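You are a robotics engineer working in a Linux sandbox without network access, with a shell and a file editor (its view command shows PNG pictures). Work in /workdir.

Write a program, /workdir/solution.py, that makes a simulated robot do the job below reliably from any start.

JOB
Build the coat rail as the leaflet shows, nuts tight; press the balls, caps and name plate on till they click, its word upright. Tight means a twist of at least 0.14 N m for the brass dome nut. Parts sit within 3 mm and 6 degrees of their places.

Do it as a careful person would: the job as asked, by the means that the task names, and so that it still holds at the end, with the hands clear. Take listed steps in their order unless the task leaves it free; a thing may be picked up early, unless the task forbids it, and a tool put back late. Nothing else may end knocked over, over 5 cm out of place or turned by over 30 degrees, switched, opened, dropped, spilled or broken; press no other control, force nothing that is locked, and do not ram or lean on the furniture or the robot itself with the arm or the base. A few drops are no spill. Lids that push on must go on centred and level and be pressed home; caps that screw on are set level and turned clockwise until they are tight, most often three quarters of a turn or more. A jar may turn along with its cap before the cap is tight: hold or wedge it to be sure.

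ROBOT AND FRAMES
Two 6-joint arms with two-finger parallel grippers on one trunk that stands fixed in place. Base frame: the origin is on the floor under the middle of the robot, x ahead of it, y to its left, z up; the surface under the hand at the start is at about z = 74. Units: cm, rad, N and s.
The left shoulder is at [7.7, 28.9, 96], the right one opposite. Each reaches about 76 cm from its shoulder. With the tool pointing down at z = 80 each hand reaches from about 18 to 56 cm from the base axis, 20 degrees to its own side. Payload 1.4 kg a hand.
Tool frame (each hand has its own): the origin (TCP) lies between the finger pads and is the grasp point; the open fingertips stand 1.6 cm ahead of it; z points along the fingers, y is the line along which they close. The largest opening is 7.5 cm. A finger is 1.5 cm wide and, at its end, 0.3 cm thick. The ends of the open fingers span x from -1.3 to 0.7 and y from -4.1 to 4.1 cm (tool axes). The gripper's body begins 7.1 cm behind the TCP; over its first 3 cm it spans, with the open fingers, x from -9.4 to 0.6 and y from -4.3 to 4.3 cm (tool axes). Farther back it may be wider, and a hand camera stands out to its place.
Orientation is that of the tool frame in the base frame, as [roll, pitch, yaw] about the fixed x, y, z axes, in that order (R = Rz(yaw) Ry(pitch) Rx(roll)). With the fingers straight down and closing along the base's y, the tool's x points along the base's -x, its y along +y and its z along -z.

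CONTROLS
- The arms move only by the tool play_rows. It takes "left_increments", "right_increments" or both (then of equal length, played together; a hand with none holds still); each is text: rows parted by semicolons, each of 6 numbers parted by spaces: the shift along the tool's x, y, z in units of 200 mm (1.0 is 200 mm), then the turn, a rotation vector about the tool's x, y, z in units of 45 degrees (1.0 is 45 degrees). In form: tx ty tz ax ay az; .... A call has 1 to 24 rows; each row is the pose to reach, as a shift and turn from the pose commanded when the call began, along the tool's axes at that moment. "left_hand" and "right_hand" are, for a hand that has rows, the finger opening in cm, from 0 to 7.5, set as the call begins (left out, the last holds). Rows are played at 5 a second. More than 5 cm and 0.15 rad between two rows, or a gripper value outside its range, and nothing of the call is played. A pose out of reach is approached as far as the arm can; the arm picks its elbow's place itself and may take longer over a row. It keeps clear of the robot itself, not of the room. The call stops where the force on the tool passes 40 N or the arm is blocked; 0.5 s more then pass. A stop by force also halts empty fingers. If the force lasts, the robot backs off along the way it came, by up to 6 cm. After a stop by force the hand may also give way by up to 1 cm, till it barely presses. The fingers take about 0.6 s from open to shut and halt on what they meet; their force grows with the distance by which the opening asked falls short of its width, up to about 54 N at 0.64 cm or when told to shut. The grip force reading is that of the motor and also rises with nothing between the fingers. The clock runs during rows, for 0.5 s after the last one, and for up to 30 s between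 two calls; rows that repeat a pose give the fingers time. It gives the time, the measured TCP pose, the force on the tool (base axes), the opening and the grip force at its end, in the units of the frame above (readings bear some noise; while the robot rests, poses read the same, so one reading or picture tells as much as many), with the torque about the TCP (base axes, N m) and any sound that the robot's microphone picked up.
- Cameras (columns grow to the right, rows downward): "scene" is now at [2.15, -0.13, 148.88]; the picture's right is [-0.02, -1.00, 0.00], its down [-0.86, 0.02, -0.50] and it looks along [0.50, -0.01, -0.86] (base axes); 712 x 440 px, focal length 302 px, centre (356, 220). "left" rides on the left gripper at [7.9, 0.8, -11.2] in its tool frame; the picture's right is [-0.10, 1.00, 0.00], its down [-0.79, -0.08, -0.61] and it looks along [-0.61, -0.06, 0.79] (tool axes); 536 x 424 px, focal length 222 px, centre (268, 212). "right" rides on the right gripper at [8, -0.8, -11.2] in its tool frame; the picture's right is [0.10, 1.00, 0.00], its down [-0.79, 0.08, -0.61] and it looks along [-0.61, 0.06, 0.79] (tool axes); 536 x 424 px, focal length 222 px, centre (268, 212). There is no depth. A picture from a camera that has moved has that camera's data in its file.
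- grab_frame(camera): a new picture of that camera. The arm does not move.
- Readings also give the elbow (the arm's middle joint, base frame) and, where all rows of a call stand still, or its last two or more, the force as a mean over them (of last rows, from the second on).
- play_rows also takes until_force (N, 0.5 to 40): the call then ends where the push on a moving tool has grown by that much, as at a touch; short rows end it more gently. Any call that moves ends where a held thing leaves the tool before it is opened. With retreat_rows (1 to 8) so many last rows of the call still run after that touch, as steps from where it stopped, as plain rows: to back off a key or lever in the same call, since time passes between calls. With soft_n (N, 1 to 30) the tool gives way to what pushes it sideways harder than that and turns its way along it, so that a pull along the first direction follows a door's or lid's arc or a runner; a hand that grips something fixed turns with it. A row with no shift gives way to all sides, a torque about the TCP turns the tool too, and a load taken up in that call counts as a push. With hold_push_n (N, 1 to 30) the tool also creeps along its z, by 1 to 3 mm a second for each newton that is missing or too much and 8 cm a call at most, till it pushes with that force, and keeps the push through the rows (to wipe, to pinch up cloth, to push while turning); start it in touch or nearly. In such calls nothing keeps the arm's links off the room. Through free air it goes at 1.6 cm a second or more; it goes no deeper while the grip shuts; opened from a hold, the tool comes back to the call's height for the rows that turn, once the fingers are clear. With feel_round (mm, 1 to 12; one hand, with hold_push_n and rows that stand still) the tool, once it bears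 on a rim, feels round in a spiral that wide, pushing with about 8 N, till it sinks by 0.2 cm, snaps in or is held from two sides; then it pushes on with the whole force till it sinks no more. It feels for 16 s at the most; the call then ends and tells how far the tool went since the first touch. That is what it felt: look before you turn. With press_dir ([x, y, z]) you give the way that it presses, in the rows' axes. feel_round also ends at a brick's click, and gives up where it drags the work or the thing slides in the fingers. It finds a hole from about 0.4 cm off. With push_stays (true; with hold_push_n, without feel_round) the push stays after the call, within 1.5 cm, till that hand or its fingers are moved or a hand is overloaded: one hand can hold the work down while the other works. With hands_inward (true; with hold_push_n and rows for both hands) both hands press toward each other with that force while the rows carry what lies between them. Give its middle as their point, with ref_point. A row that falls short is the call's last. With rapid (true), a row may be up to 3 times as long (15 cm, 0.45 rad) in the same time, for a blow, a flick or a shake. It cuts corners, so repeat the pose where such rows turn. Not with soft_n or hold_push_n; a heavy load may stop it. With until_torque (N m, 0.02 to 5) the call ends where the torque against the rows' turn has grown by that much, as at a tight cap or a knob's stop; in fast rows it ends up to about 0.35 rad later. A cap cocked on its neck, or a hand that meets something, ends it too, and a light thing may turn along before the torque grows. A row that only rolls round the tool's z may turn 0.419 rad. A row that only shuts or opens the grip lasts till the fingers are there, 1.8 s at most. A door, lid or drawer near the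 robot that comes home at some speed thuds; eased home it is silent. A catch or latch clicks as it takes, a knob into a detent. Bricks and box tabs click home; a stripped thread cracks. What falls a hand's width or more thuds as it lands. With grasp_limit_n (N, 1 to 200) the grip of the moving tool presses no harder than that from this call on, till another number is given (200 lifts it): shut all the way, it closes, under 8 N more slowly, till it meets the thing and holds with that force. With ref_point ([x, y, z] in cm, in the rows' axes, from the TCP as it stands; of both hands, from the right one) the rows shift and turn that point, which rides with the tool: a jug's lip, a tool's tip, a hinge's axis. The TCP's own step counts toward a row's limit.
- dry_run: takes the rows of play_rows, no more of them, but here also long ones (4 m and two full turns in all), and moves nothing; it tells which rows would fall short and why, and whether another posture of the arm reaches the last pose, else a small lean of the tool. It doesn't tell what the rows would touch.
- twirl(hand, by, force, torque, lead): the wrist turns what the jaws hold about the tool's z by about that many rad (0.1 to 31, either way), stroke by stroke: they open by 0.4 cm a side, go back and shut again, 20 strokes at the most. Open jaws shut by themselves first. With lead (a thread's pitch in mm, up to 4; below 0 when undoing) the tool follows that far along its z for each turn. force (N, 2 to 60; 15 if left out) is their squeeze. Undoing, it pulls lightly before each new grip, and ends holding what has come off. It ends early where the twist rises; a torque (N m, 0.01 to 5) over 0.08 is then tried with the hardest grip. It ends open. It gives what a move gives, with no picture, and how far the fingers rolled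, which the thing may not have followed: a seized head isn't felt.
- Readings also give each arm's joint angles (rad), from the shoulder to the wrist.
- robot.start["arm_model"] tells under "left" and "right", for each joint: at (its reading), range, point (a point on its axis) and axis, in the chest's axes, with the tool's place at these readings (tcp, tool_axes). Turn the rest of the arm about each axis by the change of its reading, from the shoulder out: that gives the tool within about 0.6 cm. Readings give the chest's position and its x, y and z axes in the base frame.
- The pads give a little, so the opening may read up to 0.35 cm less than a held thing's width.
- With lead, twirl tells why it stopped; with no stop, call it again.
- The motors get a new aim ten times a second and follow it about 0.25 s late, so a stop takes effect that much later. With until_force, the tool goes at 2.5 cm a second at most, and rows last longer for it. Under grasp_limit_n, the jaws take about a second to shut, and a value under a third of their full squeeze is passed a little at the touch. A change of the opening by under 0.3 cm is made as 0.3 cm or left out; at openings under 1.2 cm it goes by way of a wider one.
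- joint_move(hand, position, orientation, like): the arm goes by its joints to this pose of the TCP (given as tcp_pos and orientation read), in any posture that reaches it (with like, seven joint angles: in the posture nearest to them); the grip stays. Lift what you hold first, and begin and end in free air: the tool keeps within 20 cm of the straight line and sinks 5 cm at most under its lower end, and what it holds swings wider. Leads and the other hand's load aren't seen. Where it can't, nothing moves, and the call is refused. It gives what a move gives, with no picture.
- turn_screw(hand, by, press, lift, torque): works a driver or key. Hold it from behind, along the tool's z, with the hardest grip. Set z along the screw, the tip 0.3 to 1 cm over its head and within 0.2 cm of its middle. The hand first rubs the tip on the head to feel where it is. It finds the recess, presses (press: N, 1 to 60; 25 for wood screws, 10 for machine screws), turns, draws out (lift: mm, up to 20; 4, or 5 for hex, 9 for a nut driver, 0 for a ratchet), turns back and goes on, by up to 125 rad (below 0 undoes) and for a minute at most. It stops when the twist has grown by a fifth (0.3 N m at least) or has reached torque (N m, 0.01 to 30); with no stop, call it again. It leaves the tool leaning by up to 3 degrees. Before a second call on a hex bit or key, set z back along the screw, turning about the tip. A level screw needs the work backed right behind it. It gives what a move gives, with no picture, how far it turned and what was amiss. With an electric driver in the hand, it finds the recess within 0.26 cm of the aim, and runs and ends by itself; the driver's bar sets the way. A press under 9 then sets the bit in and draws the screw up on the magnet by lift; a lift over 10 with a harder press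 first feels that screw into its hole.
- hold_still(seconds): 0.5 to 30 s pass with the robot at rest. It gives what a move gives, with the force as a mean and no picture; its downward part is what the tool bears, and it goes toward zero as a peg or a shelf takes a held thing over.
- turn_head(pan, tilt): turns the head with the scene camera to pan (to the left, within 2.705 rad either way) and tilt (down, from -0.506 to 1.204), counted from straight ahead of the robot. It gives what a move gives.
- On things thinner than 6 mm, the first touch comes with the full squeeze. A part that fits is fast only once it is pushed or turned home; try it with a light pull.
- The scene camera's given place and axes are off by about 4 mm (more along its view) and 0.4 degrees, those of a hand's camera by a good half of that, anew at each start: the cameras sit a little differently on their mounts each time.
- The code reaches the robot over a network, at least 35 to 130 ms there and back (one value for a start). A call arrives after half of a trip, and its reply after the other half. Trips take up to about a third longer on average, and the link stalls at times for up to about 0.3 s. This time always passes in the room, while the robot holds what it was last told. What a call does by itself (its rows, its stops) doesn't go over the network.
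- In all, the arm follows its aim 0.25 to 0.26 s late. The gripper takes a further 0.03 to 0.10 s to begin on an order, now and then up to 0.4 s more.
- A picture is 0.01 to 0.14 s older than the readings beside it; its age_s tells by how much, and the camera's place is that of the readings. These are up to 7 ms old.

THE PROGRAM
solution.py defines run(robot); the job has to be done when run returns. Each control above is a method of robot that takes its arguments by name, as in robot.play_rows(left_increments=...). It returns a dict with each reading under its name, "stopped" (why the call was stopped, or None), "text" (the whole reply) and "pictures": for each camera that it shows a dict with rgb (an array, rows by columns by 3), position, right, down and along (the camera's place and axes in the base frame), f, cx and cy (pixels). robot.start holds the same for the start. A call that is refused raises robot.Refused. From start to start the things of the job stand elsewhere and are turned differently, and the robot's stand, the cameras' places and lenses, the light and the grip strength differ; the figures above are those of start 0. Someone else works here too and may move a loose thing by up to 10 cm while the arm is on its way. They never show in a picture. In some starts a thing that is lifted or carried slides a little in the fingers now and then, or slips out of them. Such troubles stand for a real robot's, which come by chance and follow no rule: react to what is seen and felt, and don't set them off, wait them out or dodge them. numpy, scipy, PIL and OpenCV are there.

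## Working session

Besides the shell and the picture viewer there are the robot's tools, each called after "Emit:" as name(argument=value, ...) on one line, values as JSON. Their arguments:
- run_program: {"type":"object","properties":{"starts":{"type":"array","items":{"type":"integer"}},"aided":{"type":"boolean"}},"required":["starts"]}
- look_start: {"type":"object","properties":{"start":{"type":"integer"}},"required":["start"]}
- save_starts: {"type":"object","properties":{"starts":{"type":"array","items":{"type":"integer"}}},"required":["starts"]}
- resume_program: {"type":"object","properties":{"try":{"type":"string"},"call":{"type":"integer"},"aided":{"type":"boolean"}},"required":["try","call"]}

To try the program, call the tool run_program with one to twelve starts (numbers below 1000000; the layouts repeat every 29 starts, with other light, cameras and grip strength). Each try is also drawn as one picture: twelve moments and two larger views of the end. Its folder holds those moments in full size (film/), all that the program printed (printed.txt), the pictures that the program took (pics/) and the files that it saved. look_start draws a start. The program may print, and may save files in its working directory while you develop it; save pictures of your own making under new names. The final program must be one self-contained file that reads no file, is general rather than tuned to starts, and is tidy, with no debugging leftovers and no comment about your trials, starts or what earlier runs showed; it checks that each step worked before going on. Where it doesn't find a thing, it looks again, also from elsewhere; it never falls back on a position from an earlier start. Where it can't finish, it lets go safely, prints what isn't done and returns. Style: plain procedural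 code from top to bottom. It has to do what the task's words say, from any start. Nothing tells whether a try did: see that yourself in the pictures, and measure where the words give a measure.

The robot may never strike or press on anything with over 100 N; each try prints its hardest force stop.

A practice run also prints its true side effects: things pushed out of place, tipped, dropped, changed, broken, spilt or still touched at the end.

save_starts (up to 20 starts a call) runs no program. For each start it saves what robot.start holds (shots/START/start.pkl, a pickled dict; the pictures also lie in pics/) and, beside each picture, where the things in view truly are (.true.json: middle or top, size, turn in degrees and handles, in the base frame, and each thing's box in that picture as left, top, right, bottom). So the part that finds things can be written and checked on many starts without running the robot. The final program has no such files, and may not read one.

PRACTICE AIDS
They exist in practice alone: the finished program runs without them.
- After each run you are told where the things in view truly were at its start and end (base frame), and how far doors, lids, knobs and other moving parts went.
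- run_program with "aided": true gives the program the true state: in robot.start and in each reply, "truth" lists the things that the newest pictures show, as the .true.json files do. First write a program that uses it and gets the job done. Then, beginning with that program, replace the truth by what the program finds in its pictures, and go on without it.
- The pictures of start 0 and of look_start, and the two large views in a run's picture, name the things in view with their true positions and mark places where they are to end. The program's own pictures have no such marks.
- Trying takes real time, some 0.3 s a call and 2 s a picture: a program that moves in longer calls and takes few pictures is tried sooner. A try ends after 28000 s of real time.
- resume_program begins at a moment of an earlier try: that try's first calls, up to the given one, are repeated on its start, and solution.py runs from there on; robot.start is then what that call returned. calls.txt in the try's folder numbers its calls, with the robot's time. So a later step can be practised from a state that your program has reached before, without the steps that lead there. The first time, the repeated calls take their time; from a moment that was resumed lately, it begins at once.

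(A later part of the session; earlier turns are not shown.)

View /workdir/start0/pics/000_scene.png

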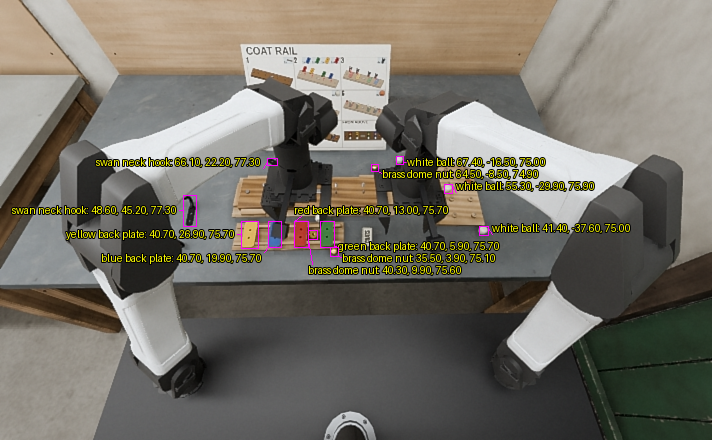

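```bash
cd /workdir/dev; cat x0.py x3.py x4.py x5.py dv.py sv.py t14.py; ls ../runs; tail -n 120 ../runs/024_start1/log.txt | cut -c1-220
```

```text
def go(hand, t, opening=None):
    q = motors_for(hand, t)
    if joint_room(q) < 0.02:
        note("unreachable", hand, q); return False
    path = swing(hand, motors(hand), q)
    play(hand, np.r_[path, path[-1:]], opening)
    return True

def snap(hand, tag=""):
    D.tag = tag
    return prepare(grab(hand))

def st(hand, tag=""):
    note(tag, "tool", tool(hand)[:3, 3], "aim", aimed(hand)[:3, 3], "F", force(hand), "T", np.array(W.reply[hand + "_torque"]), "gap", gap(hand), "grip", W.reply[hand + "_grasp_force"])

def tr(name):
    for t in D.truth or []:
        if name in t["name"]:
            note("   truth", t["name"], t["centre"], t["yaw"], t["tilt"], t["foot_top_z"])

def rail_models():
    return [("steel", [STUD + [STUD_X, y, 0] for y in STATIONS] + [PIN + [PIN_X, y, 0] for y in STATIONS] + [SCREW + [0, y, 0] for y in SCREWS])]

def look_pose(point, yaw, pitch, dist=5.0):
    return pose(point, pointing(yaw, pitch)) @ pose([-1.5, 0, -dist])

def xpick(h, kind, P, yaw, pitch, low, opening=4.0, looks=((-0.5, 0.1), (0, 0))):
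    """low: height of the lowest finger corner over the part's underside"""
    vs = []
    for dy, dp in looks:
        go(h, look_pose(apply(P, [0, 0, 1]), yaw + dy, pitch + dp, 7), opening)
        vs.append(snap(h, kind))
    P, q = fit(vs, [(kind, SHAPES[kind])], P, [0.6, 0.6, 0.05, 0.002, 0.002, 0.15 if kind == "name" else 1e-4], (12, 6, 3, 2.5))
    note(kind, P[:3, 3], turn_of(P[:3, :3]), q)
    def G(P):
        return pose(apply(P, [0, 0, low + 1.6 * np.cos(pitch) + 0.7 * np.sin(pitch)]) - rot(2, yaw) @ [1.0 * np.sin(pitch), 0, 0], pointing(yaw, pitch))
    play(h, line(aimed(h), shifted(G(P), [0, 0, 1.5]), 1.5))
    v = snap(h, kind)
    P, q = fit([v], [(kind, SHAPES[kind])], P, [0.2, 0.2, 0.02, 0.002, 0.002, 0.03], (4, 2.5), slack=0)
    note(kind, P[:3, 3], turn_of(P[:3, :3]), q)
    play(h, line(aimed(h), G(P), 0.7))
    settle(h, G(P), tries=3)
    st(h, "settled")
    play(h, [aimed(h)] * 3, 0, free=False)
    st(h, "shut")
    held = inverse(tool(h)) @ P
    play(h, line(aimed(h), shifted(G(P), [0, 0, 8]), 2.5))
    v = snap(h, "up")
    t, q = fit([v], [(kind, SHAPES[kind])], v.tool @ held, [0.15, 0.1, 0.03, 0.005, 0.005, 0.02], (6, 3, 2.5), slack=0)
    W.held = inverse(v.tool) @ t
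    note("held", held[:3, 3], W.held[:3, 3], turn_of(inverse(held)[:3, :3] @ W.held[:3, :3]), q)
    return yaw_of(P) - yaw

def xput(h, P, opening=4.0):
    goal = P @ inverse(W.held)
    go(h, shifted(goal, [0, 0, 6]))
    play(h, line(aimed(h), shifted(goal, [0, 0, 0.05]), 1.0))
    play(h, [aimed(h)] * 2, opening)
    play(h, line(aimed(h), shifted(goal, [0, 0, 8]), 2.5))

def about(t, centre, angle):
    return pose(centre, rot(2, angle)) @ shifted(t, -centre)

def swing(hand, q0, q1, step=4.0):
    """True poses along a straight way in the joints, no lower than its ends."""
    fine = true_pose(hand, np.linspace(q0, q1, 40))
    shift, spin = steps_between(fine)
    n = int(39 * max(shift.max() / step, spin.max() / 0.135)) + 1
    path = true_pose(hand, np.linspace(q0, q1, n + 1))
    path[:, 2, 3] = np.maximum(path[:, 2, 3], min(path[0, 2, 3], path[-1, 2, 3]))
    return path[1:]



def about(t, centre, angle):
    return pose(centre, rot(2, angle)) @ shifted(t, -centre)

def main(robot):
    restore(robot, "015_start0", 142)
    h = "left"
    snap(h, "first"); tr("hook")
    go(h, shifted(tool(h), [-8, 0, 3]))
    rel = xpick(h, "nut", pose([37.3, -23.3, 74]), -1.04, 0.75, 0.15, looks=((-0.2, 0.1), (0, 0)))
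    xput(h, pose([42, 36, 74], rot(2, rel + 0.0)))
    rel = xpick(h, "nut", pose([42, 36, 74]), 0.0, 0.3, 0.25)
    W.rel = rel
    goal = W.rail @ pose([STUD_X, 14.5, 0.83], rot(2, rel + 0.7)) @ inverse(W.held)
    go(h, shifted(tool(h), [0, 0, 4]))
    go(h, shifted(goal, [0, 0, 8]))
    play(h, line(aimed(h), shifted(goal, [0, 0, 1.2]), 1.5))
    settle(h, shifted(goal, [0, 0, 1.2]))
    st(h, "hover")
    v = snap(h, "hover")
    W.goal = goal
    checkpoint("hover")
    for z in np.arange(0.8, -0.3, -0.2):
        play(h, [shifted(goal, [0, 0, z])], free=False)
        st(h, "z %.2f" % z)
        if force(h)[2] > 5:
            break
    snap(h, "in"); tr("nut")
    checkpoint("on")
    c = apply(W.rail, [STUD_X, 14.5, 0])
    for k in range(8):
        t0 = aimed(h)
        for part in range(3):
            play(h, [about(t0, c, -a) for a in np.arange(1, 5) * 0.12 + part * 0.48], free=False)
            st(h, "stroke %d" % k)
        snap(h, "s%d" % k); note([(t["centre"], t["yaw"], t["tilt"]) for t in D.truth if "nut" in t["name"] and t["centre"][2] > 77])
        z = tool(h)[2, 3]
        t0 = shifted(t0, [0, 0, z - t0[2, 3]])
        play(h, [about(t0, c, -1.44)] * 2, 3.2)
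        play(h, [about(t0, c, -a) for a in np.linspace(1.44, 0, 11)[1:]] + [t0])
        play(h, [t0] * 2, 0, free=False)
        play(h, [shifted(t0, [0, 0, -0.25])], free=False)
        st(h, "again")

def run(robot):
    harness(robot, main)

def main(robot):
    restore(robot, "017_start0", 180)
    h = "left"
    c = apply(W.rail, [STUD_X, 14.5, 0])
    t0 = aimed(h)
    play(h, [about(t0, c, -a) for a in np.linspace(0, 1.5, 12)[1:]], free=False)
    st(h, "first")
    t0 = shifted(t0, [0, 0, tool(h)[2, 3] - t0[2, 3]])
    t0 = about(t0, c, 0.15)
    span = 1.7
    for k in range(40):
        play(h, [aimed(h)] * 1 + [about(t0, c, -a) for a in np.linspace(span, 0, 6)[1:]], 3.2, rapid=True, free=False)
        ok = play(h, [t0] * 3 + [about(t0, c, -a) for a in np.linspace(0, span, 8)[1:]], 0, rapid=True, free=False, until_torque=0.14)
        st(h, "stroke %d" % k)
        if k % 3 == 0 or not ok:
            snap(h, "s%d" % k); note([(t["centre"], t["yaw"], t["tilt"]) for t in D.truth if "nut" in t["name"] and t["centre"][2] > 77], wrap(yaw_of(tool(h)) - yaw_of(t0)))
        t0 = shifted(t0, [0, 0, -0.08 * span / 6.28])
        if not ok and k > 20:
            break
    checkpoint("seated")
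    t0 = aimed(h)
    for a in np.arange(1, 8) * 0.05:
        play(h, [about(t0, c, -a)], free=False)
        st(h, "tighten %.2f %.3f" % (a, wrap(yaw_of(tool(h)) - yaw_of(t0))))

def run(robot):
    harness(robot, main)

def press(h, goal, deepest, name, limit=36):
    play(h, line(aimed(h), shifted(goal, [0, 0, 1.4]), 1.5))
    settle(h, shifted(goal, [0, 0, 1.4]))
    snap(h, "hover"); note("goal", goal[:3, 3])
    for z in np.arange(1.0, deepest, -0.3):
        ok = play(h, [shifted(goal, [0, 0, z])], free=False)
        st(h, "z %.2f" % z)
        if force(h)[2] > limit or "click" in W.reply["text"] or not ok:
            break
    snap(h, "in")
    play(h, [tool(h)], free=False)
    play(h, [aimed(h)] * 2, gap(h) + 1.5, free=False)
    play(h, line(aimed(h), shifted(goal, [0, 0, 6]), 2))
    snap(h, "after"); note([(t["centre"], t["yaw"], t["tilt"]) for t in D.truth if name in t["name"]])

def main(robot):
    restore(robot, "018_start0", 240)
    h = "left"
    c = apply(W.rail, [STUD_X, 14.5, 0])
    play(h, [aimed(h)], 3.2, free=False)
    play(h, [about(aimed(h), c, 1.4)], free=False)
    play(h, [aimed(h)] * 3, 0, free=False)
    t0 = aimed(h)
    for a in np.arange(1, 15) * 0.1:
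        play(h, [about(t0, c, -a)], free=False)
        st(h, "tighten %.2f %.3f" % (a, wrap(yaw_of(tool(h)) - yaw_of(t0))))
        if round(a * 10) % 3 == 0:
            snap(h, "t"); note([(t["centre"], t["yaw"], t["tilt"]) for t in D.truth if "nut" in t["name"] and t["centre"][2] > 77])
    play(h, [aimed(h)], 3.2, free=False)
    go(h, shifted(tool(h), [0, 0, 9])); go(h, parking(h))
    h = "right"
    rel = xpick(h, "cap", pose([56.2, -35.56, 75.6]), -0.1, 0.35, 0.15)
    goal = W.rail @ pose([0, -19.25, 0], rot(2, rel + 0.4)) @ inverse(W.held)
    go(h, shifted(goal, [0, 0, 5]))
    press(h, goal, -3, "cap")
    P = pose([39.3, -4.68, 74], rot(2, np.radians(84)))
    rel = xpick(h, "name", P, np.radians(84), 0.2, 0.2, 7.2)
    go(h, shifted(tool(h), [0, 0, 1]))
    xput(h, pose([39.3, -12, 74], rot(2, rel + 0.0)), 7.2)
    rel = xpick(h, "name", pose([39.3, -12, 74], rot(2, rel + 0.0)), 0, 0.75, 0.15, 7.2, looks=((0.3, 0), (0, 0)))
    goal = W.rail @ inverse(W.held)
    go(h, shifted(goal, [0, 0, 5]))
    press(h, goal, -3, "name")
    rel = xpick(h, "ball", pose([40.9, -37.3, 74]), -0.2, 0.3, 0.3)
    xput(h, pose([38, -10, 74], rot(2, rel + 0.5)))
    go(h, parking(h))
    h = "left"
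    P = pose([44.74, 45.66, 74], rot(2, np.pi))
    vs = []
    for yaw, pitch in ((1.0, 0.5), (0.4, 0.1), (-0.3, 0.4)):
        go(h, look_pose(apply(P, [-2, 0, 5]), yaw, pitch, 9), 4.0)
        vs.append(snap(h, "hook"))
    P, q = fit(vs, [("hook", SHAPES["hook"])], P, [0.6, 0.6, 0.2, 0.005, 0.005, 0.15], (12, 6, 3, 2.5))
    note("hook", P[:3, 3], turn_of(P[:3, :3]), q)
    rel = xpick(h, "ball", pose([38, -10, 74]), -0.9, 0.3, 0.3)
    goal = pose(apply(P, HOOK_TIP), rot(2, rel + 0.3)) @ inverse(W.held)
    go(h, shifted(tool(h), [0, 0, 5]))
    go(h, shifted(goal, [0, 0, 5]))
    press(h, goal, -3, "ball")

def run(robot):
    harness(robot, main)
from lib import *
def rect(v,T,ax,ay,rx,ry,sc=30,gam=.6,off=(0,0,0),grid=1):
    """picture redrawn on a plane of frame T; ax -> columns, ay -> rows (vectors in T)"""
    a,b=np.meshgrid(np.arange(rx[0],rx[1],1/sc),np.arange(ry[0],ry[1],1/sc))
    P=apply(T,(a[...,None]*np.array(ax,float)+b[...,None]*np.array(ay,float)+off).reshape(-1,3)).reshape(a.shape+(3,))
    im=(255*(sample(v.rgb,project(v,P),cv2.INTER_CUBIC)/255.)**gam).astype('u1').copy()
    o=im.copy()
    if grid:
      for x in np.arange(np.ceil(rx[0]),rx[1],grid):
        c=int(round((x-rx[0])*sc)); cv2.line(o,(c,0),(c,im.shape[0]),(255,0,0) if x==0 else (0,255,255),1)
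        cv2.putText(im,'%g'%x,(c+1,10),0,.33,(255,0,0),1)
      for y in np.arange(np.ceil(ry[0]),ry[1],grid):
        c=int(round((y-ry[0])*sc)); cv2.line(o,(0,c),(im.shape[1],c),(255,0,0) if y==0 else (0,255,255),1)
        cv2.putText(im,'%g'%y,(1,c-1),0,.33,(255,0,0),1)
    return cv2.addWeighted(im,.75,o,.25,0)
def save(name,ims,cols):
    H=max(i.shape[0] for i in ims); Wd=max(i.shape[1] for i in ims); rows=(len(ims)+cols-1)//cols
    M=np.zeros((rows*H,cols*Wd,3),'u1')
    for k,i in enumerate(ims): M[k//cols*H:k//cols*H+i.shape[0],k%cols*Wd:k%cols*Wd+i.shape[1]]=i if i.ndim==3 else i[...,None]
    cv2.imwrite('/workdir/v/%s.png'%name,M[:,:,::-1])
def sview(pic):
    v=SimpleNamespace(camera='scene',rgb=pic['rgb'],f=pic['f'],centre=np.array([pic['cx'],pic['cy']])-.5)
    v.given=v.pose=pose(pic['position'],Rotation.from_matrix(np.c_[pic['right'],pic['down'],pic['along']]).as_matrix()); return v
from importlib.machinery import SourceFileLoader
things=SourceFileLoader('t','/workdir/truths.py').load_module().things
def old_views(run):
    out=[]
    for e in pickle.load(open('/workdir/runs/%s/log.pkl'%run,'rb')):
        v=sview(e['pic']); v.camera=e['cam']; v.tag=e.get('tag')
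        if v.camera!='scene':
            W.reply=e['read']; v.q=motors(v.camera); v.gap=gap(v.camera); v.tool=true_pose(v.camera,v.q); v.pose=v.tool@mount(v.camera)
        out.append(v)
    return out
def crop(v,c,half=2.2,n=200,gam=.8,grid=0):
    d=unit(np.array(c)-v.pose[:3,3]); r=unit(np.cross(d,UP)); dn=np.cross(d,r)
    return rect(v,pose(c,np.c_[r,dn,d]),[1,0,0],[0,1,0],(-half,half),(-half,half),sc=n/2/half,gam=gam,grid=grid)
COL=dict(plate=(255,255,255),hook=(255,0,255),nut=(255,0,0),ball=(0,0,255),cap=(0,255,0),name=(255,128,0))
def draw(v,parts,sc=3,box=None,fix=True):
    im=cv2.resize(v.rgb,None,fx=sc,fy=sc,interpolation=cv2.INTER_CUBIC); allp=[]
    L=[(SHAPES[p.kind],p.pose,COL[p.kind],'%.2f'%getattr(p,'score',0)) for p in parts]
    if fix: L+=[([slab(*JIG,-2.4,-1.8)],W.rail,(0,255,255),''),([slab(*RACK,-.6,0)],W.rack,(0,255,255),''),([slab(*BOARD,-.9,0)],W.board,(0,255,255),''),([SHEET],W.leaflet,(0,255,255),'')]
    for sh,t,c,txt in L:
        px=contour(v,sh,t,1)[1]
        for p in px: cv2.circle(im,tuple(np.round((p+.5)*sc-.5).astype(int)),0,c,1)
        if len(px):
            cv2.putText(im,txt,tuple((px.max(0)*sc).astype(int)),0,.35,c,1); allp.append(px)
    allp=np.concatenate(allp); lo=np.maximum(allp.min(0)-12,0)*sc; hi=(allp.max(0)+12)*sc
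    return im[int(lo[1]):int(hi[1]),int(lo[0]):int(hi[0])]
def load21(s):
    run='021_start%s'%s; load_state(run,999); V=load_views(run)
    for v in V:
        if v.camera=='scene': v.pose=head_pose(v,W.head_error)
        else: v.tool=true_pose(v.camera,v.q); v.pose=v.tool@mount(v.camera)
    return V
def views_between(run,a,b):
    V=load_views(run); return [v for v in V if a<int(os.path.basename(v.file).split('_')[0])<=b]
def over_img(v,models,t,sc=2,box=(0,20,536,300)):
    im=cv2.resize((255*(v.rgb/255.)**.75).astype('u1'),None,fx=sc,fy=sc,interpolation=cv2.INTER_CUBIC)
    for m,sh in models:
        for p in contour(v,sh,t,1.5)[1]: cv2.circle(im,tuple(np.round((p+.5)*sc-.5).astype(int)),0,(0,255,255),1)
    return im[int(box[1]*sc):int(box[3]*sc),int(box[0]*sc):int(box[2]*sc)]
"""sv.py run tagfilter scale cols [crop x0,y0,x1,y1] : montage of a run's pictures"""
from dv import *
run=sys.argv[1]; sel=sys.argv[2].split(','); sc=float(sys.argv[3]); cols=int(sys.argv[4])
box=[int(a) for a in sys.argv[5].split(',')] if len(sys.argv)>5 else None
ims=[]
for v in load_views(run):
    if sel==['all'] or v.tag in sel or str(v.n) in sel:
        im=v.rgb if box is None else v.rgb[box[1]:box[3],box[0]:box[2]]
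        im=cv2.resize((255*(im/255.)**.75).astype('u1'),None,fx=sc,fy=sc,interpolation=cv2.INTER_CUBIC if sc>1 else cv2.INTER_AREA)
        cv2.putText(im,'%d %s'%(v.n,v.tag),(3,14),0,.5,(255,255,0),1); ims.append(im)
save('a',ims,cols)
from dv import *
import glob
SEAT={"plate":(0.5,0),"hook":(STUD_X,.4),"nut":(STUD_X,.83),"ball":(STUD_X+HOOK_TIP[0],6.4),"cap":(0,0),"name":(0,0)}
def desc(t): 
    return 'y%.0f p%.0f'%(np.degrees(np.arctan2(-t[0,1],t[1,1])),np.degrees(np.arctan2(-t[2,0],-t[2,2])))
for s in sys.argv[1].split(','):
    run=sorted(glob.glob('/workdir/runs/02[3-5]_start%s'%s))[-1].split('/')[-1]; load_state(run); W.rng=np.random.default_rng(0); W.whim=0
    T=things(int(s)); out=[]; t0=time.time()
    for p in W.parts:
        if p.kind in ('nut','ball'):
            c=apply(p.pose,MIDDLE[p.kind]); a=min([a for a in T if p.kind in a['name']],key=lambda a:np.linalg.norm(a['centre']-c))
            if np.linalg.norm(a['centre']-c)<2:
                p.pose=tilted(p.kind,np.array(a['centre']),rot(2,np.radians(a['yaw']))@rot(1,np.radians(a['tilt']))@UP)
    for kind in ("plate","hook","nut","ball","cap","name"):
        for k,y in enumerate(SCREWS if kind=='cap' else [0] if kind=='name' else STATIONS):
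            seat=W.rail@pose([SEAT[kind][0],y,SEAT[kind][1]])
            cands=sorted([p for p in W.parts if p.kind==kind and (kind!='plate' or p.colour==PLATES[k])],key=lambda p:np.linalg.norm((p.pose-seat)[:3,3]))
            txt=''
            for p in cands:
                ok=False
                for n in range(6):
                    w=plan(p,seat,SIDE)
                    if w is None: txt+=' FAIL(%.0f,%.0f T%.0f Y%.0f)'%(*p.pose[:2,3],np.degrees(np.arccos(min(p.pose[2,2],1))),np.degrees(yaw_of(p.pose))); break
                    txt+=w.hand[0].upper()+('c' if w.grip.width[0]==1.2 else '')
                    if w.places is None: ok=True; txt+='%d'%np.round(np.degrees(np.arctan2(-w.grip.pose[0,2,0],-w.grip.pose[0,2,2])))+'(%.1f)'%w.cost; break
                    tools,c,_=put_effort(w.hand,w.places,w.grip,obstacles(p)); c=c[:,0]+w.onward
                    if not np.isfinite(c.min()): txt+=' NOPUT'; break
                    P=w.places[c.argmin()]; ax=P[:3,2]*[1,1,abs(P[2,2])>.5] if kind in ROUND else None
                    if kind in ROUND and abs(P[2,2])>.5: ax=ax*UP+1e-9
                    p.pose=resting(kind,tilted(kind,np.zeros(3),ax)[:3,:3],apply(P,MIDDLE[kind])*[1,1,0]+TABLE*UP) if kind in ROUND else P
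                if ok: break
            out.append(txt)
            if cands:
                W.parts=[q for q in W.parts if q is not p]; p.pose=seat; W.fitted.append(p)
        out.append('|')
    print(s,'rail %.0f,%.0f'%tuple(W.rail[:2,3]),' '.join(out),'%.0fs'%(time.time()-t0),flush=True)
002_start1
004_start0
005_start0
005_start29
005_start58
005_start87
006_start0
006_start29
006_start58
006_start87
007_start0
008_start0
008_start10
008_start2
008_start9
009_start0
010_start0
011_start0
012_start0
013_start0
014_start0
015_start0
016_start0
017_start0
018_start0
019_start0
020_start0
021_start0
021_start15
021_start22
021_start24
021_start5
021_start9
022_start0
023_start0
023_start1
023_start2
023_start3
023_start4
023_start5
023_start6
023_start7
023_start8
023_start9
024_start1
024_start3
[351 497]    held [-0.057  0.004 -0.044] [ 0.001  0.001 -0.002] [0.53] 1.700
[353 501]    held [-0.101  0.02   0.013] [ 0.003  0.005 -0.003] [0.456] 1.700
[355 504]    held [-0.056  0.024 -0.163] [ 0.004 -0.001  0.001] [0.405] 1.700
[357 508]    held [-0.086  0.014 -0.025] [ 0.001  0.    -0.001] [0.508] 1.700
[357 508]    rail [-0.074  0.22   0.034] 0.001 [0.439 0.291 0.46 ] [ 3.907 -8.96   5.155]
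[360 511]    held [-0.101  0.037 -0.072] [ 0.003  0.003 -0.006] [0.435] 1.700
[360 511]    hover [0.061 0.133 0.15  0.061 0.12  0.164] [ 0.009 -0.142  0.062] 0.547 yaw 0 pitch 9
[362 512]    held [-0.088  0.026 -0.076] [ 0.003  0.    -0.003] [0.439] 1.700
[362 512]    hover [0.057 0.148 0.015 0.057 0.162 0.005] [-0.086 -0.279 -0.037] 0.570 yaw 1 pitch 9
[364 513]    held [-0.096  0.024 -0.07 ] [ 0.003  0.002 -0.003] [0.438] 1.700
[364 513]    hover [-0.016  0.09  -0.101 -0.016  0.09  -0.112] [-0.063 -0.316  0.022] 0.560 yaw 0 pitch 9
[366 514]    held [-0.094  0.02  -0.082] [ 0.002  0.    -0.003] [0.441] 1.700
[366 514]    hover [ 0.055  0.016 -0.142  0.055  0.018 -0.144] [-0.105 -0.32  -0.028] 0.557 yaw 0 pitch 9
[366 514] CHECKPOINT hover hook 1 call 366 cpu 41 real 515
[367 515]    lower 0.200 [0.192 0.077 1.443] [-1.1  0.  -0.3] 0.500
[368 516]    lower 0.400 [0.189 0.077 1.202] [-0.2 -0.4 -0.2] 0.600
[369 517]    lower 0.600 [0.083 0.016 0.999] [ 0.4  0.1 -0.7] 0.100
[370 518]    lower 0.800 [0.137 0.068 0.825] [ 0.4  0.  -0.4] 0.400
[371 518]    lower 1.000 [0.125 0.049 0.596] [-3.2  0.3  0.9] 1.700
[372 519]    lower 1.200 [0.125 0.068 0.576] [-2.5  0.   2.9] 3.700
[373 520]    lower 1.400 [0.133 0.004 0.515] [-3.  -0.1  5. ] 5.800
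[374 521]    lower 1.600 [0.137 0.049 0.511] [ 2.4 -0.6  7.8] 8.600
[375 521]    held [-0.097  0.01  -0.077] [ 0.003 -0.     0.   ] [0.479] 1.700
[383 534]    rail [-0.009 -0.171 -0.02 ] -0.004 [0.525 0.377 0.367] [-0.715 -1.704  2.637]
[383 534] check hook 1 [ 0.039 -0.084 -0.041] [-0.121  0.054  0.054] [0.233 0.164 0.053]
[383 534]       truth [53.4, 23.6, 80.5] err [-0.03  2.87 -0.46] yaw -40.000 tilt 17
[383 534] TROUBLE the hook does not sit in its place
[392 555] examine left hook [54.589 23.525 79.6  ] -> [53.503 23.575 79.983] tilt 17 yaw 50 [0.481 0.461 0.443]
[392 555]       truth [53.4, 23.6, 80.5] err [ 0.1  -0.02 -0.52] yaw -40.000 tilt 17
[392 555] plan left staged 2.882 3.300 yaw 50 pitch 37 [1.8]
[394 561]    over [ 0.031  0.012 -0.073] 0.476
[397 564]    down [ 0.052 -0.024  0.036] [ 2.3 -0.8 -1. ]
[398 566]    shut 1.700 1.800
[400 567]    held [-0.107  0.015  0.143] [ 0.     0.015 -0.005] [0.514] 1.700
[400 567]    put [52.6 54.  74. ] tilt 0 0.436 2.603 0.145
[403 573]    landed [-0.02   0.023 -0.054] [-1.9 -0.8 -1. ]
[411 584] examine left hook [50. 54. 77.] -> [50.071 54.048 76.72 ] tilt 0 yaw 0 [0.546 0.515 0.498]
[411 584]       truth [49.9, 54.2, 77.3] err [ 0.17 -0.15 -0.58] yaw -89.000 tilt 0
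[411 584] plan left direct 0.239 3.300 yaw 0 pitch 10 [1.8]
[413 589]    over [ 0.078 -0.051  0.009] 0.410
[416 592]    down [-0.006 -0.052  0.053] [-0.4 -0.3  4.7]
[417 593]    shut 1.700 1.800
[419 595]    held [ 0.05   0.02  -0.085] [ 0.004  0.002 -0.005] [0.526] 1.700
[421 599]    held [-0.016  0.008 -0.104] [ 0.002 -0.002 -0.003] [0.408] 1.700
[423 602]    held [-0.029  0.021 -0.12 ] [-0.001 -0.002 -0.005] [0.502] 1.700
[425 605]    held [-0.007  0.001 -0.138] [ 0.005 -0.     0.004] [0.464] 1.700
[425 605]    rail [ 0.03  -0.013  0.08 ] 0.001 [0.57  0.469 0.514] [-1.407  2.266 -0.709]
[428 610]    held [-0.007  0.029 -0.103] [ 0.004  0.005 -0.006] [0.443] 1.700
[428 610]    hover [0.097 0.128 0.179 0.097 0.108 0.188] [-0.049 -0.182 -0.015] 0.563 yaw -0 pitch 9
[430 611]    held [-0.004  0.007 -0.132] [ 0.004  0.001 -0.   ] [0.435] 1.700
[430 611]    hover [ 0.006 -0.125 -0.023  0.005 -0.113 -0.028] [-0.105 -0.1   -0.079] 0.563 yaw -0 pitch 9
[432 612]    held [-0.004  0.003 -0.131] [ 0.003  0.001 -0.   ] [0.464] 1.700
[432 612]    hover [-0.083 -0.075 -0.065 -0.083 -0.085 -0.065] [0.055 0.021 0.071] 0.556 yaw -0 pitch 9
[434 613]    held [-0.004  0.023 -0.107] [ 0.004  0.004 -0.004] [0.428] 1.700
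[434 613]    hover [ 0.178 -0.096  0.13   0.178 -0.114  0.143] [-0.011  0.05   0.021] 0.564 yaw -0 pitch 9
[436 614]    held [ 0.006  0.009 -0.124] [ 0.003  0.001 -0.002] [0.47] 1.700
[436 614]    hover [-0.061 -0.086 -0.153 -0.061 -0.088 -0.162] [-0.026  0.07  -0.009] 0.555 yaw -0 pitch 9
[438 615]    held [-0.006  0.01  -0.117] [ 0.004  0.003 -0.001] [0.451] 1.700
[438 615]    hover [-0.011 -0.054 -0.09  -0.011 -0.051 -0.091] [-0.015  0.114 -0.001] 0.563 yaw -0 pitch 9
[438 615] CHECKPOINT hover hook 1 call 438 cpu 47 real 627
[439 616]    lower 0.200 [-0.084 -0.099  1.28 ] [ 0.4 -0.5 -1. ] -0.100
[440 616]    lower 0.400 [ 0.007 -0.099  1.219] [ 0.3  0.6 -0.2] 0.700
[441 617]    lower 0.600 [ 0.049 -0.002  1.053] [ 0.   0.2 -0.5] 0.400
[442 618]    lower 0.800 [ 0.038 -0.011  0.963] [-0.5  0.1 -0.3] 0.600
[443 619]    lower 1.000 [ 0.017 -0.04   0.784] [ 0.9 -1.1  5.6] 6.500
[444 619]    held [-0.004  0.006 -0.087] [0.002 0.019 0.   ] [0.522] 1.700
[452 632]    rail [-0.008  0.016 -0.086] -0.003 [0.579 0.5   0.386] [ 0.299 -3.169  3.13 ]
[452 632] check hook 1 [ 0.12  -0.267  0.116] [ 0.042 -0.019 -0.024] [0.044 0.082 0.162]
[452 632]       truth [52.7, 22.3, 77.5] err [0.57 3.69 2.52] yaw 90.000 tilt 97
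[452 632] TROUBLE the hook does not sit in its place
[461 651] examine left hook [37.276 51.146 77.   ] -> [37.37  51.251 77.013] tilt 0 yaw -47 [0.503 0.48  0.543]
[461 651]       truth [37.3, 51.4, 77.3] err [ 0.07 -0.15 -0.29] yaw -136.000 tilt 0
[461 651] plan left direct 0.290 3.300 yaw -47 pitch 10 [1.8]
[463 654]    over [ 0.003  0.019 -0.081] 0.421
[465 657]    down [-0.004 -0.064  0.125] [ 0.1 -0.1  1.5]
[466 658]    shut 1.700 1.800
[468 659]    held [-0.044  0.022 -0.101] [-0.     0.007 -0.005] [0.542] 1.700
[470 664]    held [-0.155 -0.007  0.004] [0.001 0.015 0.003] [0.37] 1.700
[472 667]    held [-0.096 -0.009 -0.32 ] [-0.001  0.002  0.007] [0.371] 1.700
[474 671]    held [-0.084  0.03  -0.076] [-0.006  0.003 -0.006] [0.498] 1.700
[474 671]    rail [0.058 0.085 0.074] 0.005 [0.507 0.065 0.502] [-1.54   1.698  0.378]
[477 674]    held [-0.064  0.094 -0.087] [ 0.004  0.011 -0.017] [0.382] 1.700
[477 674]    hover [ 0.226 -0.004  0.081  0.226 -0.023  0.111] [-0.094 -0.028 -0.046] 0.567 yaw 0 pitch 9
[479 675]    held [-0.053  0.087 -0.085] [ 0.004  0.01  -0.015] [0.411] 1.700
[479 675]    hover [ 0.201 -0.     0.053  0.202  0.004  0.073] [-0.115 -0.083 -0.031] 0.564 yaw 1 pitch 9
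[481 676]    held [-0.058  0.09  -0.077] [ 0.004  0.011 -0.016] [0.397] 1.700
[481 676]    hover [0.2   0.002 0.061 0.2   0.002 0.08 ] [-0.133 -0.152 -0.044] 0.566 yaw 0 pitch 9
[483 676]    held [-0.053  0.072 -0.098] [ 0.004  0.009 -0.013] [0.408] 1.700
[483 676]    hover [-0.011  0.028  0.044 -0.011  0.037  0.033] [-0.14  -0.158 -0.055] 0.552 yaw 0 pitch 8
[483 676] CHECKPOINT hover hook 1 call 483 cpu 50 real 682
[484 677]    lower 0.200 [-0.004  0.037  1.509] [-1.4 -0.4  2.4] 2.500
[485 678]    lower 0.400 [-0.002  0.087  1.461] [2.5 0.3 6.5] 6.600
[486 678]    held [-0.055  0.014 -0.107] [-0.001  0.008 -0.004] [0.429] 1.700
[494 692]    rail [-0.059 -0.107 -0.03 ] -0.005 [0.567 0.478 0.402] [-0.535 -2.336  3.149]
[494 692] check hook 1 [ 0.283 -0.206  0.117] [ 0.006 -0.052 -0.055] [0.051 0.07  0.159]
[494 692]       truth [53.2, 30.1, 77.8] err [ 0.15 -3.88  2.18] yaw 87.000 tilt 93
[494 692] TROUBLE the hook does not sit in its place
[495 694] CHECKPOINT done hook 1 call 495 cpu 51 real 695
[504 714] examine left hook [47.533 24.709 74.835] -> [47.612 24.443 75.641] tilt 88 yaw 39 [0.237 0.467 0.216]
[504 714]       truth [47.8, 24.3, 76.0] err [-0.19  0.14 -0.36] yaw 35.000 tilt 88
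[504 714] TROUBLE a hook cannot be gripped
[514 736] examine left hook [47.533 24.709 74.835] -> [47.688 24.507 75.454] tilt 88 yaw 38 [0.158 0.46  0.168]
[514 736]       truth [47.8, 24.3, 76.0] err [-0.11  0.21 -0.55] yaw 35.000 tilt 88
[514 736] TROUBLE a hook cannot be gripped
[524 758] examine left hook [47.533 24.709 74.835] -> [47.723 24.541 75.4  ] tilt 89 yaw 38 [0.154 0.456 0.15 ]
[524 758]       truth [47.8, 24.3, 76.0] err [-0.08  0.24 -0.6 ] yaw 35.000 tilt 88
[524 758] TROUBLE a hook cannot be gripped
[525 760] CHECKPOINT done hook 2 call 525 cpu 60 real 739
[534 781] examine left hook [47.535 24.707 74.835] -> [47.612 24.464 75.613] tilt 88 yaw 39 [0.214 0.475 0.208]
[534 781]       truth [47.8, 24.3, 76.0] err [-0.19  0.16 -0.39] yaw 35.000 tilt 88
[534 781] TROUBLE a hook cannot be gripped
[544 804] examine left hook [47.533 24.709 74.835] -> [47.642 24.445 75.543] tilt 88 yaw 39 [0.209 0.472 0.207]
[544 804]       truth [47.8, 24.3, 76.0] err [-0.16  0.15 -0.46] yaw 35.000 tilt 88
[544 804] TROUBLE a hook cannot be gripped
[554 826] examine left hook [47.533 24.709 74.835] -> [47.728 24.486 75.352] tilt 88 yaw 38 [0.132 0.43  0.119]
[554 826]       truth [47.8, 24.3, 76.0] err [-0.07  0.19 -0.65] yaw 35.000 tilt 88
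[554 826] TROUBLE a hook is not where it was seen
[555 829] CHECKPOINT done hook 3 call 555 cpu 71 real 788
[556 833] CHECKPOINT hooks call 556 cpu 71 real 791
[556 833] END cpu 71 real 791
```

```bash
cd /workdir; grep -h -A1 "examine" runs/024_start3/log.txt runs/024_start1/log.txt | grep -v '^--' | paste - - | awk '{$1="";$2="";print}' | sed 's/\[[0-9]* [0-9]*\] *truth//' | cut -c1-210 | head -40; cat dev/shp.py; cat dev/t18.py; cat truths.py
```

```text
  examine left red [35.044 25.957 75.7 ] -> [35.12 25.989 75.567] tilt 0 yaw -2 [0.419 0.628 0.649]  [34.4, 26.1, 75.7] err [ 0.72 -0.11 -0.13] yaw -92.000 tilt 0
  examine left yellow [35.159 39.832 75.7 ] -> [35.424 40.11 75.641] tilt 1 yaw -2 [0.414 0.505 0.553]  [34.9, 40.1, 75.7] err [ 0.52 0.01 -0.06] yaw -92.000 tilt 0
  examine left green [34.839 18.888 75.7 ] -> [34.902 18.914 75.624] tilt 0 yaw -2 [0.387 0.709 0.714]  [34.2, 19.1, 75.7] err [ 0.7 -0.19 -0.08] yaw -92.000 tilt 0
  examine left blue [35.183 32.914 75.7 ] -> [35.309 33.126 75.578] tilt 2 yaw -2 [0.384 0.559 0.691]  [34.6, 33.1, 75.7] err [ 0.71 0.03 -0.12] yaw -92.000 tilt 0
  examine left blue [30.568 65.445 74.2 ] -> [30.578 65.953 74.438] tilt 2 yaw -0 [0.348 0.564 0.709]  [30.1, 65.8, 74.2] err [0.48 0.15 0.24] yaw -91.000 tilt 0
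  examine left blue [50.187 10.329 76.8 ] -> [50.717 10.037 76.802] tilt 1 yaw 0 [0.653 0.742 0.473]  [49.6, 10.5, 76.8] err [ 1.12 -0.46 0. ] yaw -90.000 tilt 0
  examine left hook [59.148 57.456 77. ] -> [59.674 57.844 77.106] tilt 1 yaw 94 [0.65 0.206 0.55 ]  [58.8, 57.7, 77.3] err [ 0.87 0.14 -0.19] yaw 3.000 tilt 0
  examine left hook [53. 58.5 77. ] -> [53.431 58.44 77.259] tilt 1 yaw 30 [0.52 0.369 0.599]  [52.5, 58.3, 77.3] err [ 0.93 0.14 -0.04] yaw -61.000 tilt 0
  examine left hook [46.505 37.301 74.835] -> [46.072 37.431 75.739] tilt 100 yaw -11 [0.207 0.156 0.179]  [45.1, 37.0, 76.6] err [ 0.97 0.43 -0.86] yaw 52.000 tilt 115
  examine left hook [28.631 62.206 74.835] -> [28.788 62.961 74.905] tilt 93 yaw 37 [0.377 0.398 0.502]  [28.0, 63.0, 74.8] err [ 0.79 -0.04 0.1 ] yaw 127.000 tilt 93
  examine left hook [44. 55.5 77. ] -> [43.971 55.266 76.982] tilt 1 yaw -32 [0.526 0.338 0.515]  [43.3, 55.2, 77.3] err [ 0.67 0.07 -0.32] yaw -122.000 tilt 0
  examine left hook [43.727 36.882 74.835] -> [44.113 36.172 75.443] tilt 99 yaw 4 [0.121 0.217 0.085]  [42.6, 36.3, 76.4] err [ 1.51 -0.13 -0.96] yaw 22.000 tilt 95
  examine left hook [47.471 43.629 77.435] -> [47.972 43.218 77.229] tilt 98 yaw 2 [0.362 0.434 0.408]  [46.9, 43.7, 77.5] err [ 1.07 -0.48 -0.27] yaw 93.000 tilt 97
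  examine left hook [41.463 67.37 77. ] -> [41.576 67.944 77.166] tilt 0 yaw -68 [0.614 0.61 0.617]  [41.0, 67.9, 77.3] err [ 0.58 0.04 -0.13] yaw -158.000 tilt 0
  examine left hook [39.205 27.962 74.835] -> [39.467 27.863 75.468] tilt 77 yaw -89 [0.461 0.323 0.25 ]  [38.5, 28.0, 75.7] err [ 0.97 -0.14 -0.23] yaw -178.000 tilt 75
  examine left hook [39.274 27.946 74.835] -> [39.477 27.775 75.364] tilt 79 yaw -89 [0.391 0.185 0.259]  [38.6, 28.0, 75.7] err [ 0.88 -0.22 -0.34] yaw -178.000 tilt 75
  examine left hook [39.205 27.962 74.835] -> [39.515 27.796 75.337] tilt 79 yaw -89 [0.394 0.174 0.255]  [38.6, 28.0, 75.7] err [ 0.91 -0.2 -0.36] yaw -178.000 tilt 75
  examine left hook [39.205 27.962 74.835] -> [39.522 27.847 75.333] tilt 79 yaw -89 [0.39 0.172 0.262]  [38.6, 28.0, 75.7] err [ 0.92 -0.15 -0.37] yaw -178.000 tilt 76
  examine left hook [39.205 27.962 74.835] -> [39.543 27.78 75.364] tilt 78 yaw -89 [0.414 0.193 0.269]  [38.6, 28.0, 75.7] err [ 0.94 -0.22 -0.34] yaw -178.000 tilt 76
  examine left hook [47.498 43.619 77.435] -> [47.981 43.209 77.256] tilt 98 yaw 2 [0.359 0.442 0.414]  [46.9, 43.7, 77.5] err [ 1.08 -0.49 -0.24] yaw 93.000 tilt 97
  examine left red [36.713 14. 75.7 ] -> [36.783 14.075 75.719] tilt 0 yaw -3 [0.365 0.716 0.629]  [36.9, 14.2, 75.7] err [-0.12 -0.13 0.02] yaw -93.000 tilt 0
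  examine left yellow [37.494 28.053 75.7 ] -> [37.518 28.098 75.664] tilt 1 yaw -3 [0.298 0.443 0.658]  [37.6, 28.2, 75.7] err [-0.08 -0.1 -0.04] yaw -93.000 tilt 0
  examine left green [36.535 7.009 75.7 ] -> [36.388 7.061 75.752] tilt 0 yaw -3 [0.289 0.717 0.675]  [36.5, 7.2, 75.7] err [-0.11 -0.14 0.05] yaw -93.000 tilt 0
  examine left blue [37.22 20.923 75.7 ] -> [37.16 21.097 75.672] tilt 0 yaw -3 [0.342 0.669 0.664]  [37.2, 21.2, 75.7] err [-0.04 -0.1 -0.03] yaw -93.000 tilt 0
  examine left hook [56.811 51.061 77. ] -> [57.012 51.282 76.632] tilt 0 yaw -87 [0.586 0.562 0.483]  [56.9, 51.5, 77.3] err [ 0.11 -0.22 -0.67] yaw -177.000 tilt 0
  examine left hook [50. 54. 77.] -> [49.954 53.93 76.768] tilt 0 yaw 120 [0.532 0.576 0.465]  [49.9, 54.1, 77.3] err [ 0.05 -0.17 -0.53] yaw 30.000 tilt 0
  examine left hook [34.053 42.344 77. ] -> [34.121 42.314 76.932] tilt 1 yaw 137 [0.501 0.486 0.553]  [34.2, 42.4, 77.3] err [-0.08 -0.09 -0.37] yaw 47.000 tilt 0
  examine left hook [54.589 23.525 79.6 ] -> [53.503 23.575 79.983] tilt 17 yaw 50 [0.481 0.461 0.443]  [53.4, 23.6, 80.5] err [ 0.1 -0.02 -0.52] yaw -40.000 tilt 17
  examine left hook [50. 54. 77.] -> [50.071 54.048 76.72 ] tilt 0 yaw 0 [0.546 0.515 0.498]  [49.9, 54.2, 77.3] err [ 0.17 -0.15 -0.58] yaw -89.000 tilt 0
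  examine left hook [37.276 51.146 77. ] -> [37.37 51.251 77.013] tilt 0 yaw -47 [0.503 0.48 0.543]  [37.3, 51.4, 77.3] err [ 0.07 -0.15 -0.29] yaw -136.000 tilt 0
  examine left hook [47.533 24.709 74.835] -> [47.612 24.443 75.641] tilt 88 yaw 39 [0.237 0.467 0.216]  [47.8, 24.3, 76.0] err [-0.19 0.14 -0.36] yaw 35.000 tilt 88
  examine left hook [47.533 24.709 74.835] -> [47.688 24.507 75.454] tilt 88 yaw 38 [0.158 0.46 0.168]  [47.8, 24.3, 76.0] err [-0.11 0.21 -0.55] yaw 35.000 tilt 88
  examine left hook [47.533 24.709 74.835] -> [47.723 24.541 75.4 ] tilt 89 yaw 38 [0.154 0.456 0.15 ]  [47.8, 24.3, 76.0] err [-0.08 0.24 -0.6 ] yaw 35.000 tilt 88
  examine left hook [47.535 24.707 74.835] -> [47.612 24.464 75.613] tilt 88 yaw 39 [0.214 0.475 0.208]  [47.8, 24.3, 76.0] err [-0.19 0.16 -0.39] yaw 35.000 tilt 88
  examine left hook [47.533 24.709 74.835] -> [47.642 24.445 75.543] tilt 88 yaw 39 [0.209 0.472 0.207]  [47.8, 24.3, 76.0] err [-0.16 0.15 -0.46] yaw 35.000 tilt 88
  examine left hook [47.533 24.709 74.835] -> [47.728 24.486 75.352] tilt 88 yaw 38 [0.132 0.43 0.119]  [47.8, 24.3, 76.0] err [-0.07 0.19 -0.65] yaw 35.000 tilt 88
from dv import *
def fit_any(views, material, build, x, sig, reach=(8,4,2.5,2.5), show=None, c=None, half=3):
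    nx=len(x); x=np.r_[x,[getattr(v,'az',0) for v in views]]; x0=x.copy(); x0[nx:]=0; sig=np.r_[sig,[.002]*len(views)]; I=np.eye(4); b0=build; build=lambda x:b0(x[:nx])
    for r in reach:
        base=build(x); cols=[build(x+1e-3*e) for e in np.eye(len(x))[:nx]]
        shape=[np.concatenate([p]+[(cc[i]-p)/1e-3 for cc in cols],1) for i,p in enumerate(base)]
        Js,Ss=[],[]
        for iv,v in enumerate(views):
            v.az=x[nx+iv]; v.tool=true_pose(v.camera,v.q+[v.az,0,0,0,0,0]); v.pose=v.tool@mount(v.camera)
            P,px,n=contour(v,shape,I,1.5); k=sample(v.free,px,0)>0 if len(px) else []
            if not np.any(k): continue
            P,px,n=P[k],px[k],n[k]
            D3=P[:,3:].reshape(len(P),-1,3)
            D3=np.concatenate([D3,-np.cross(UP,P[:,:3]-arm_base(v.camera))[:,None]*np.eye(len(views))[iv][:,None]],1)
            Js.append(((project(v,P[:,None,:3]+1e-3*D3)-px[:,None])*n[:,None]).sum(-1)/1e-3)
            off,S=edge_scores(v,material,px,n,r); Ss.append(S)
        J,S=np.concatenate(Js),np.concatenate(Ss); d=np.zeros(len(x))
        for s in np.geomspace(r/2,max(r/6,.7),12):
            w=S*np.exp(-.5*((off-(J@d)[:,None])/s)**2); tot=w.sum(1); m=(w@off)/(tot+1e-6); cw=tot/(2.5*s)/.5**2
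            d=np.linalg.solve((J.T*cw)@J+np.diag(sig**-2),(J.T*cw)@m+(x0-x)/sig**2)
        x=x+d
    q=np.mean([np.interp(a,off,s) for a,s in zip(J@d,S)])
    return x[:nx],q
def overlay(v,shape,t,c,half,n=230):
    im=crop(v,c,half,n,.7); P,px,nn=contour(v,shape,t,1.5)
    d=unit(np.array(c)-v.pose[:3,3]); r=unit(np.cross(d,UP)); dn=np.cross(d,r); ray=rays(v,px)
    Q=v.pose[:3,3]+ray*(((c-v.pose[:3,3])@d)/(ray@d))[:,None]-c
    for a,b in zip((Q@r+half)*n/2/half,(Q@dn+half)*n/2/half): cv2.circle(im,(int(round(a)),int(round(b))),0,(0,255,255),2 if n>250 else 1)
    return im
if __name__=='__main__':
    W.errors=pickle.load(open('big0.pkl','rb'))[0]
    V=load_views('010_start0'); ims=[]
    for v in V: v.tool=true_pose(v.camera,v.q); v.pose=v.tool@mount(v.camera); prepare(v)
    def go(tag,mat,build,x,sig,half,zc=0,first=3):
        vs=[v for v in V if v.tag==tag]; s0=np.array(sig,float); s0[first:]=1e-3
        x,q=fit_any(vs,mat,build,x,s0,(16,10,6,4))
        x,q=fit_any(vs,mat,build,x,sig,(4,3,2.5,2.5,2.5)); print(tag,x.round(2),round(q,2))
        row=[overlay(v,build(x),np.eye(4),x[:3]+[0,0,zc],half) for v in vs][:6]; ims.extend(row+[row[0]*0]*(6-len(row))); return x
    go('ball','ball',lambda x:[lathe([(x[3],-1),(x[4],-.75),(x[5],x[6]),(x[5],x[7]),(x[8],.7),(x[9],1)],x[:3])],[40.8,-37.3,75,.6,.9,1.1,-.4,.4,.9,.4],[1]*3+[.2]*7,1.6)
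    go('nut','nut',lambda x:[lathe([(x[3],0),(x[3],x[4]),(x[5],1.4),(x[6],1.7)],x[:3])],[37.5,-23.3,74,1.08,1.0,.85,.4],[1]*3+[.2]*4,1.6,.85)
    go('cap','cap',lambda x:[lathe([(x[3],0),(x[3],x[4]),(x[5],x[6])],x[:3])],[56.8,-35.8,75.4,1.05,.85,.75,1.15],[1]*3+[.2]*4,1.6,.6)
    go('name','name',lambda x:[slab(x[4],x[5],-x[6],0)@rot(2,x[3]).T+x[:3]],[39.2,-4.7,75,0,2.7,1.3,1],[1]*3+[.3]+[.2,.2,.001],3.5,-.4,4)
    save('o',ims,6)
    T=pose([37.7,47.3,74],rot(2,np.radians(-8)))
    save('o2',[rect(v,T,[0,1,0],[0,0,-1],(-5.5,5.5),(-8,2),sc=60,gam=.5) for v in V if v.tag=='hook'][:2],2)
def fit_multi(items, x, sig, reach=(4,2.5,2.5,2.5), own=[.12]*3+[.004]*3):
    """items: (view, pose, build) ; build(x)->models ; each view has its own small pose error"""
    nx=len(x); x=np.r_[x,np.zeros(6*len(items))]; x0=x.copy(); sig=np.r_[sig,np.tile(own,len(items))]
    for r in reach:
        Js,Ss=[],[]
        for iv,(v,T,build) in enumerate(items):
            o=x[nx+6*iv:nx+6*iv+6]; T=T@pose(o[:3],turn(o[3:])); base=build(x[:nx]); cols=[build(x[:nx]+1e-3*e) for e in np.eye(nx)]
            for m,(mat,shape) in enumerate(base):
                sh=[np.concatenate([p[:,:3],p[:,3:] if p.shape[1]>3 else np.ones((len(p),1))]+[(c[m][1][i]-p)[:,:3]/1e-3 for c in cols],1) for i,p in enumerate(shape)]
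                P,px,n=contour(v,sh,T,1.5); k=P[:,3]>.15
                if not k.any(): continue
                P,px,n=P[k],px[k],n[k]; D3=np.zeros((len(P),nx+6,3)); D3[:,:nx]=P[:,4:].reshape(len(P),-1,3); D3[:,nx:nx+3]=np.eye(3); D3[:,nx+3:]=np.cross(np.eye(3),P[:,None,:3])
                j=((project(v,apply(T,(P[:,None,:3]+1e-4*D3).reshape(-1,3))).reshape(len(P),-1,2)-px[:,None])*n[:,None]).sum(-1)/1e-4
                J=np.zeros((len(P),len(x))); J[:,:nx]=j[:,:nx]; J[:,nx+6*iv:nx+6*iv+6]=j[:,nx:]; Js.append(J)
                off,S=edge_scores(v,mat,px,n,r); Ss.append(S)
        J,S=np.concatenate(Js),np.concatenate(Ss); d=np.zeros(len(x))
        for s in np.geomspace(r/2,max(r/6,.7),10):
            w=S*np.exp(-.5*((off-(J@d)[:,None])/s)**2)/s
            d=np.linalg.solve((J.T*w.sum(1))@J+np.diag(sig**-2),J.T@(w@off)+(x0-x)/sig**2)
        x=x+d
    return x[:nx],[T@pose(o[:3],turn(o[3:])) for (v,T,b),o in zip(items,x[nx:].reshape(-1,6))]
from dv import *
from shp import *
def cut(p,l): return np.c_[p[:,:2],np.maximum(p[:,2],l),p[:,2]>l]
def builder(n,c):
    def build(g):
        sx,px,y0,y1,sy,sr,sh,pr,ph,cr,ch,cx,cy,cz,lx,ly,lz,lr,lo,scx,clx=g; st=(y0,y1,-y1,-y0)
        S=[cut(lathe([(sr,0),(sr,sh-.1),(sr-.08,sh)],(sx,y,0)),.4*(k<n)) for k,y in enumerate(st)]+[cut(lathe([(pr,0),(pr,ph-.1),(pr-.08,ph)],(px,y,0)),.4*(k<n)) for k,y in enumerate(st)]+[cut(lathe([(cr,0),(cr,ch)],(scx,y,0)),0) for y in (sy,-sy)]+[cut(slab(cx,cy,0,cz,at=(clx,0,0)),0)]
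        M=[('steel',S)]+[(PLATES[k],[slab(lx,ly,0,lz,lr,(lo,st[k],0))]) for k in range(n)]
        return [(m,[p-np.r_[0,c,0,0][:p.shape[1]] for p in s]) for m,s in M]
    return build
g0=[1.7,-.7,14.5,6.5,19.25,.27,1.52,.21,.86,.48,.34,.55,1.94,.24,3.88,1.68,.4,.65,.5,0,0]; sig=np.full(21,.1); sig[[2,18]]=1e-3
names='sx px y0 y1 sy sr sh pr ph cr ch cx cy cz lx ly lz lr lo scx clx'.split(); ims=[]
for run,R in (('024_start1',pose([54.1,19.8,76.5])),('024_start3',pose([49.9,24.8,76.7]))):
    V=load_views(run); load_state(run); n=0; last=''; items=[]
    for v in V:
        if v.tag=='check' and last!='check': n+=1
        last=v.tag
        if v.tag=='check' and v.camera=='left' and n<=4:
            c=STATIONS[n-1]; b=builder(n,c); prepare(v); t,q=fit([v],b(g0),R@pose([0,c,0]),[.4,.4,.4,.002,.002,.01],(16,12,8,5,3,2.5,2.5),slack=0); items.append((v,t,b))
    g,Ts=fit_multi(items,g0,sig); print(' '.join('%s %.2f'%a for a in zip(names,g)))
    ims+=[over_img(v,b(g),T,3,(130,50,400,190)) for (v,_,b),T in list(zip(items,Ts))[3:5]]
save('a',ims,2)
import json
def things(s):
    out=[]
    for c in ['scene','left','right']:
        for t in json.load(open(f'/workdir/shots/{s}/pics/000_{c}.true.json'))['things']:
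            if not any(o['name']==t['name'] and o['centre']==t['centre'] for o in out): out.append(t)
    return out
if __name__=='__main__':
    names=set()
    for s in list(range(32))+[58]:
        T=things(s)
        print('==',s)
        for n in sorted(set(t['name'] for t in T)):
            names.add(n)
            if 'plate' in n and 'back' in n and 'red' not in n: continue
            print('  ',n[-5:],' '.join(f"({t['centre'][0]:.0f},{t['centre'][1]:.0f},{t['centre'][2]:.1f}"+(f" y{t['yaw']:.0f}" if 'hook' in n or 'plate' in n else '')+(f" T{t['tilt']}" if t['tilt'] else '')+")" for t in T if t['name']==n))
    print(names)
```

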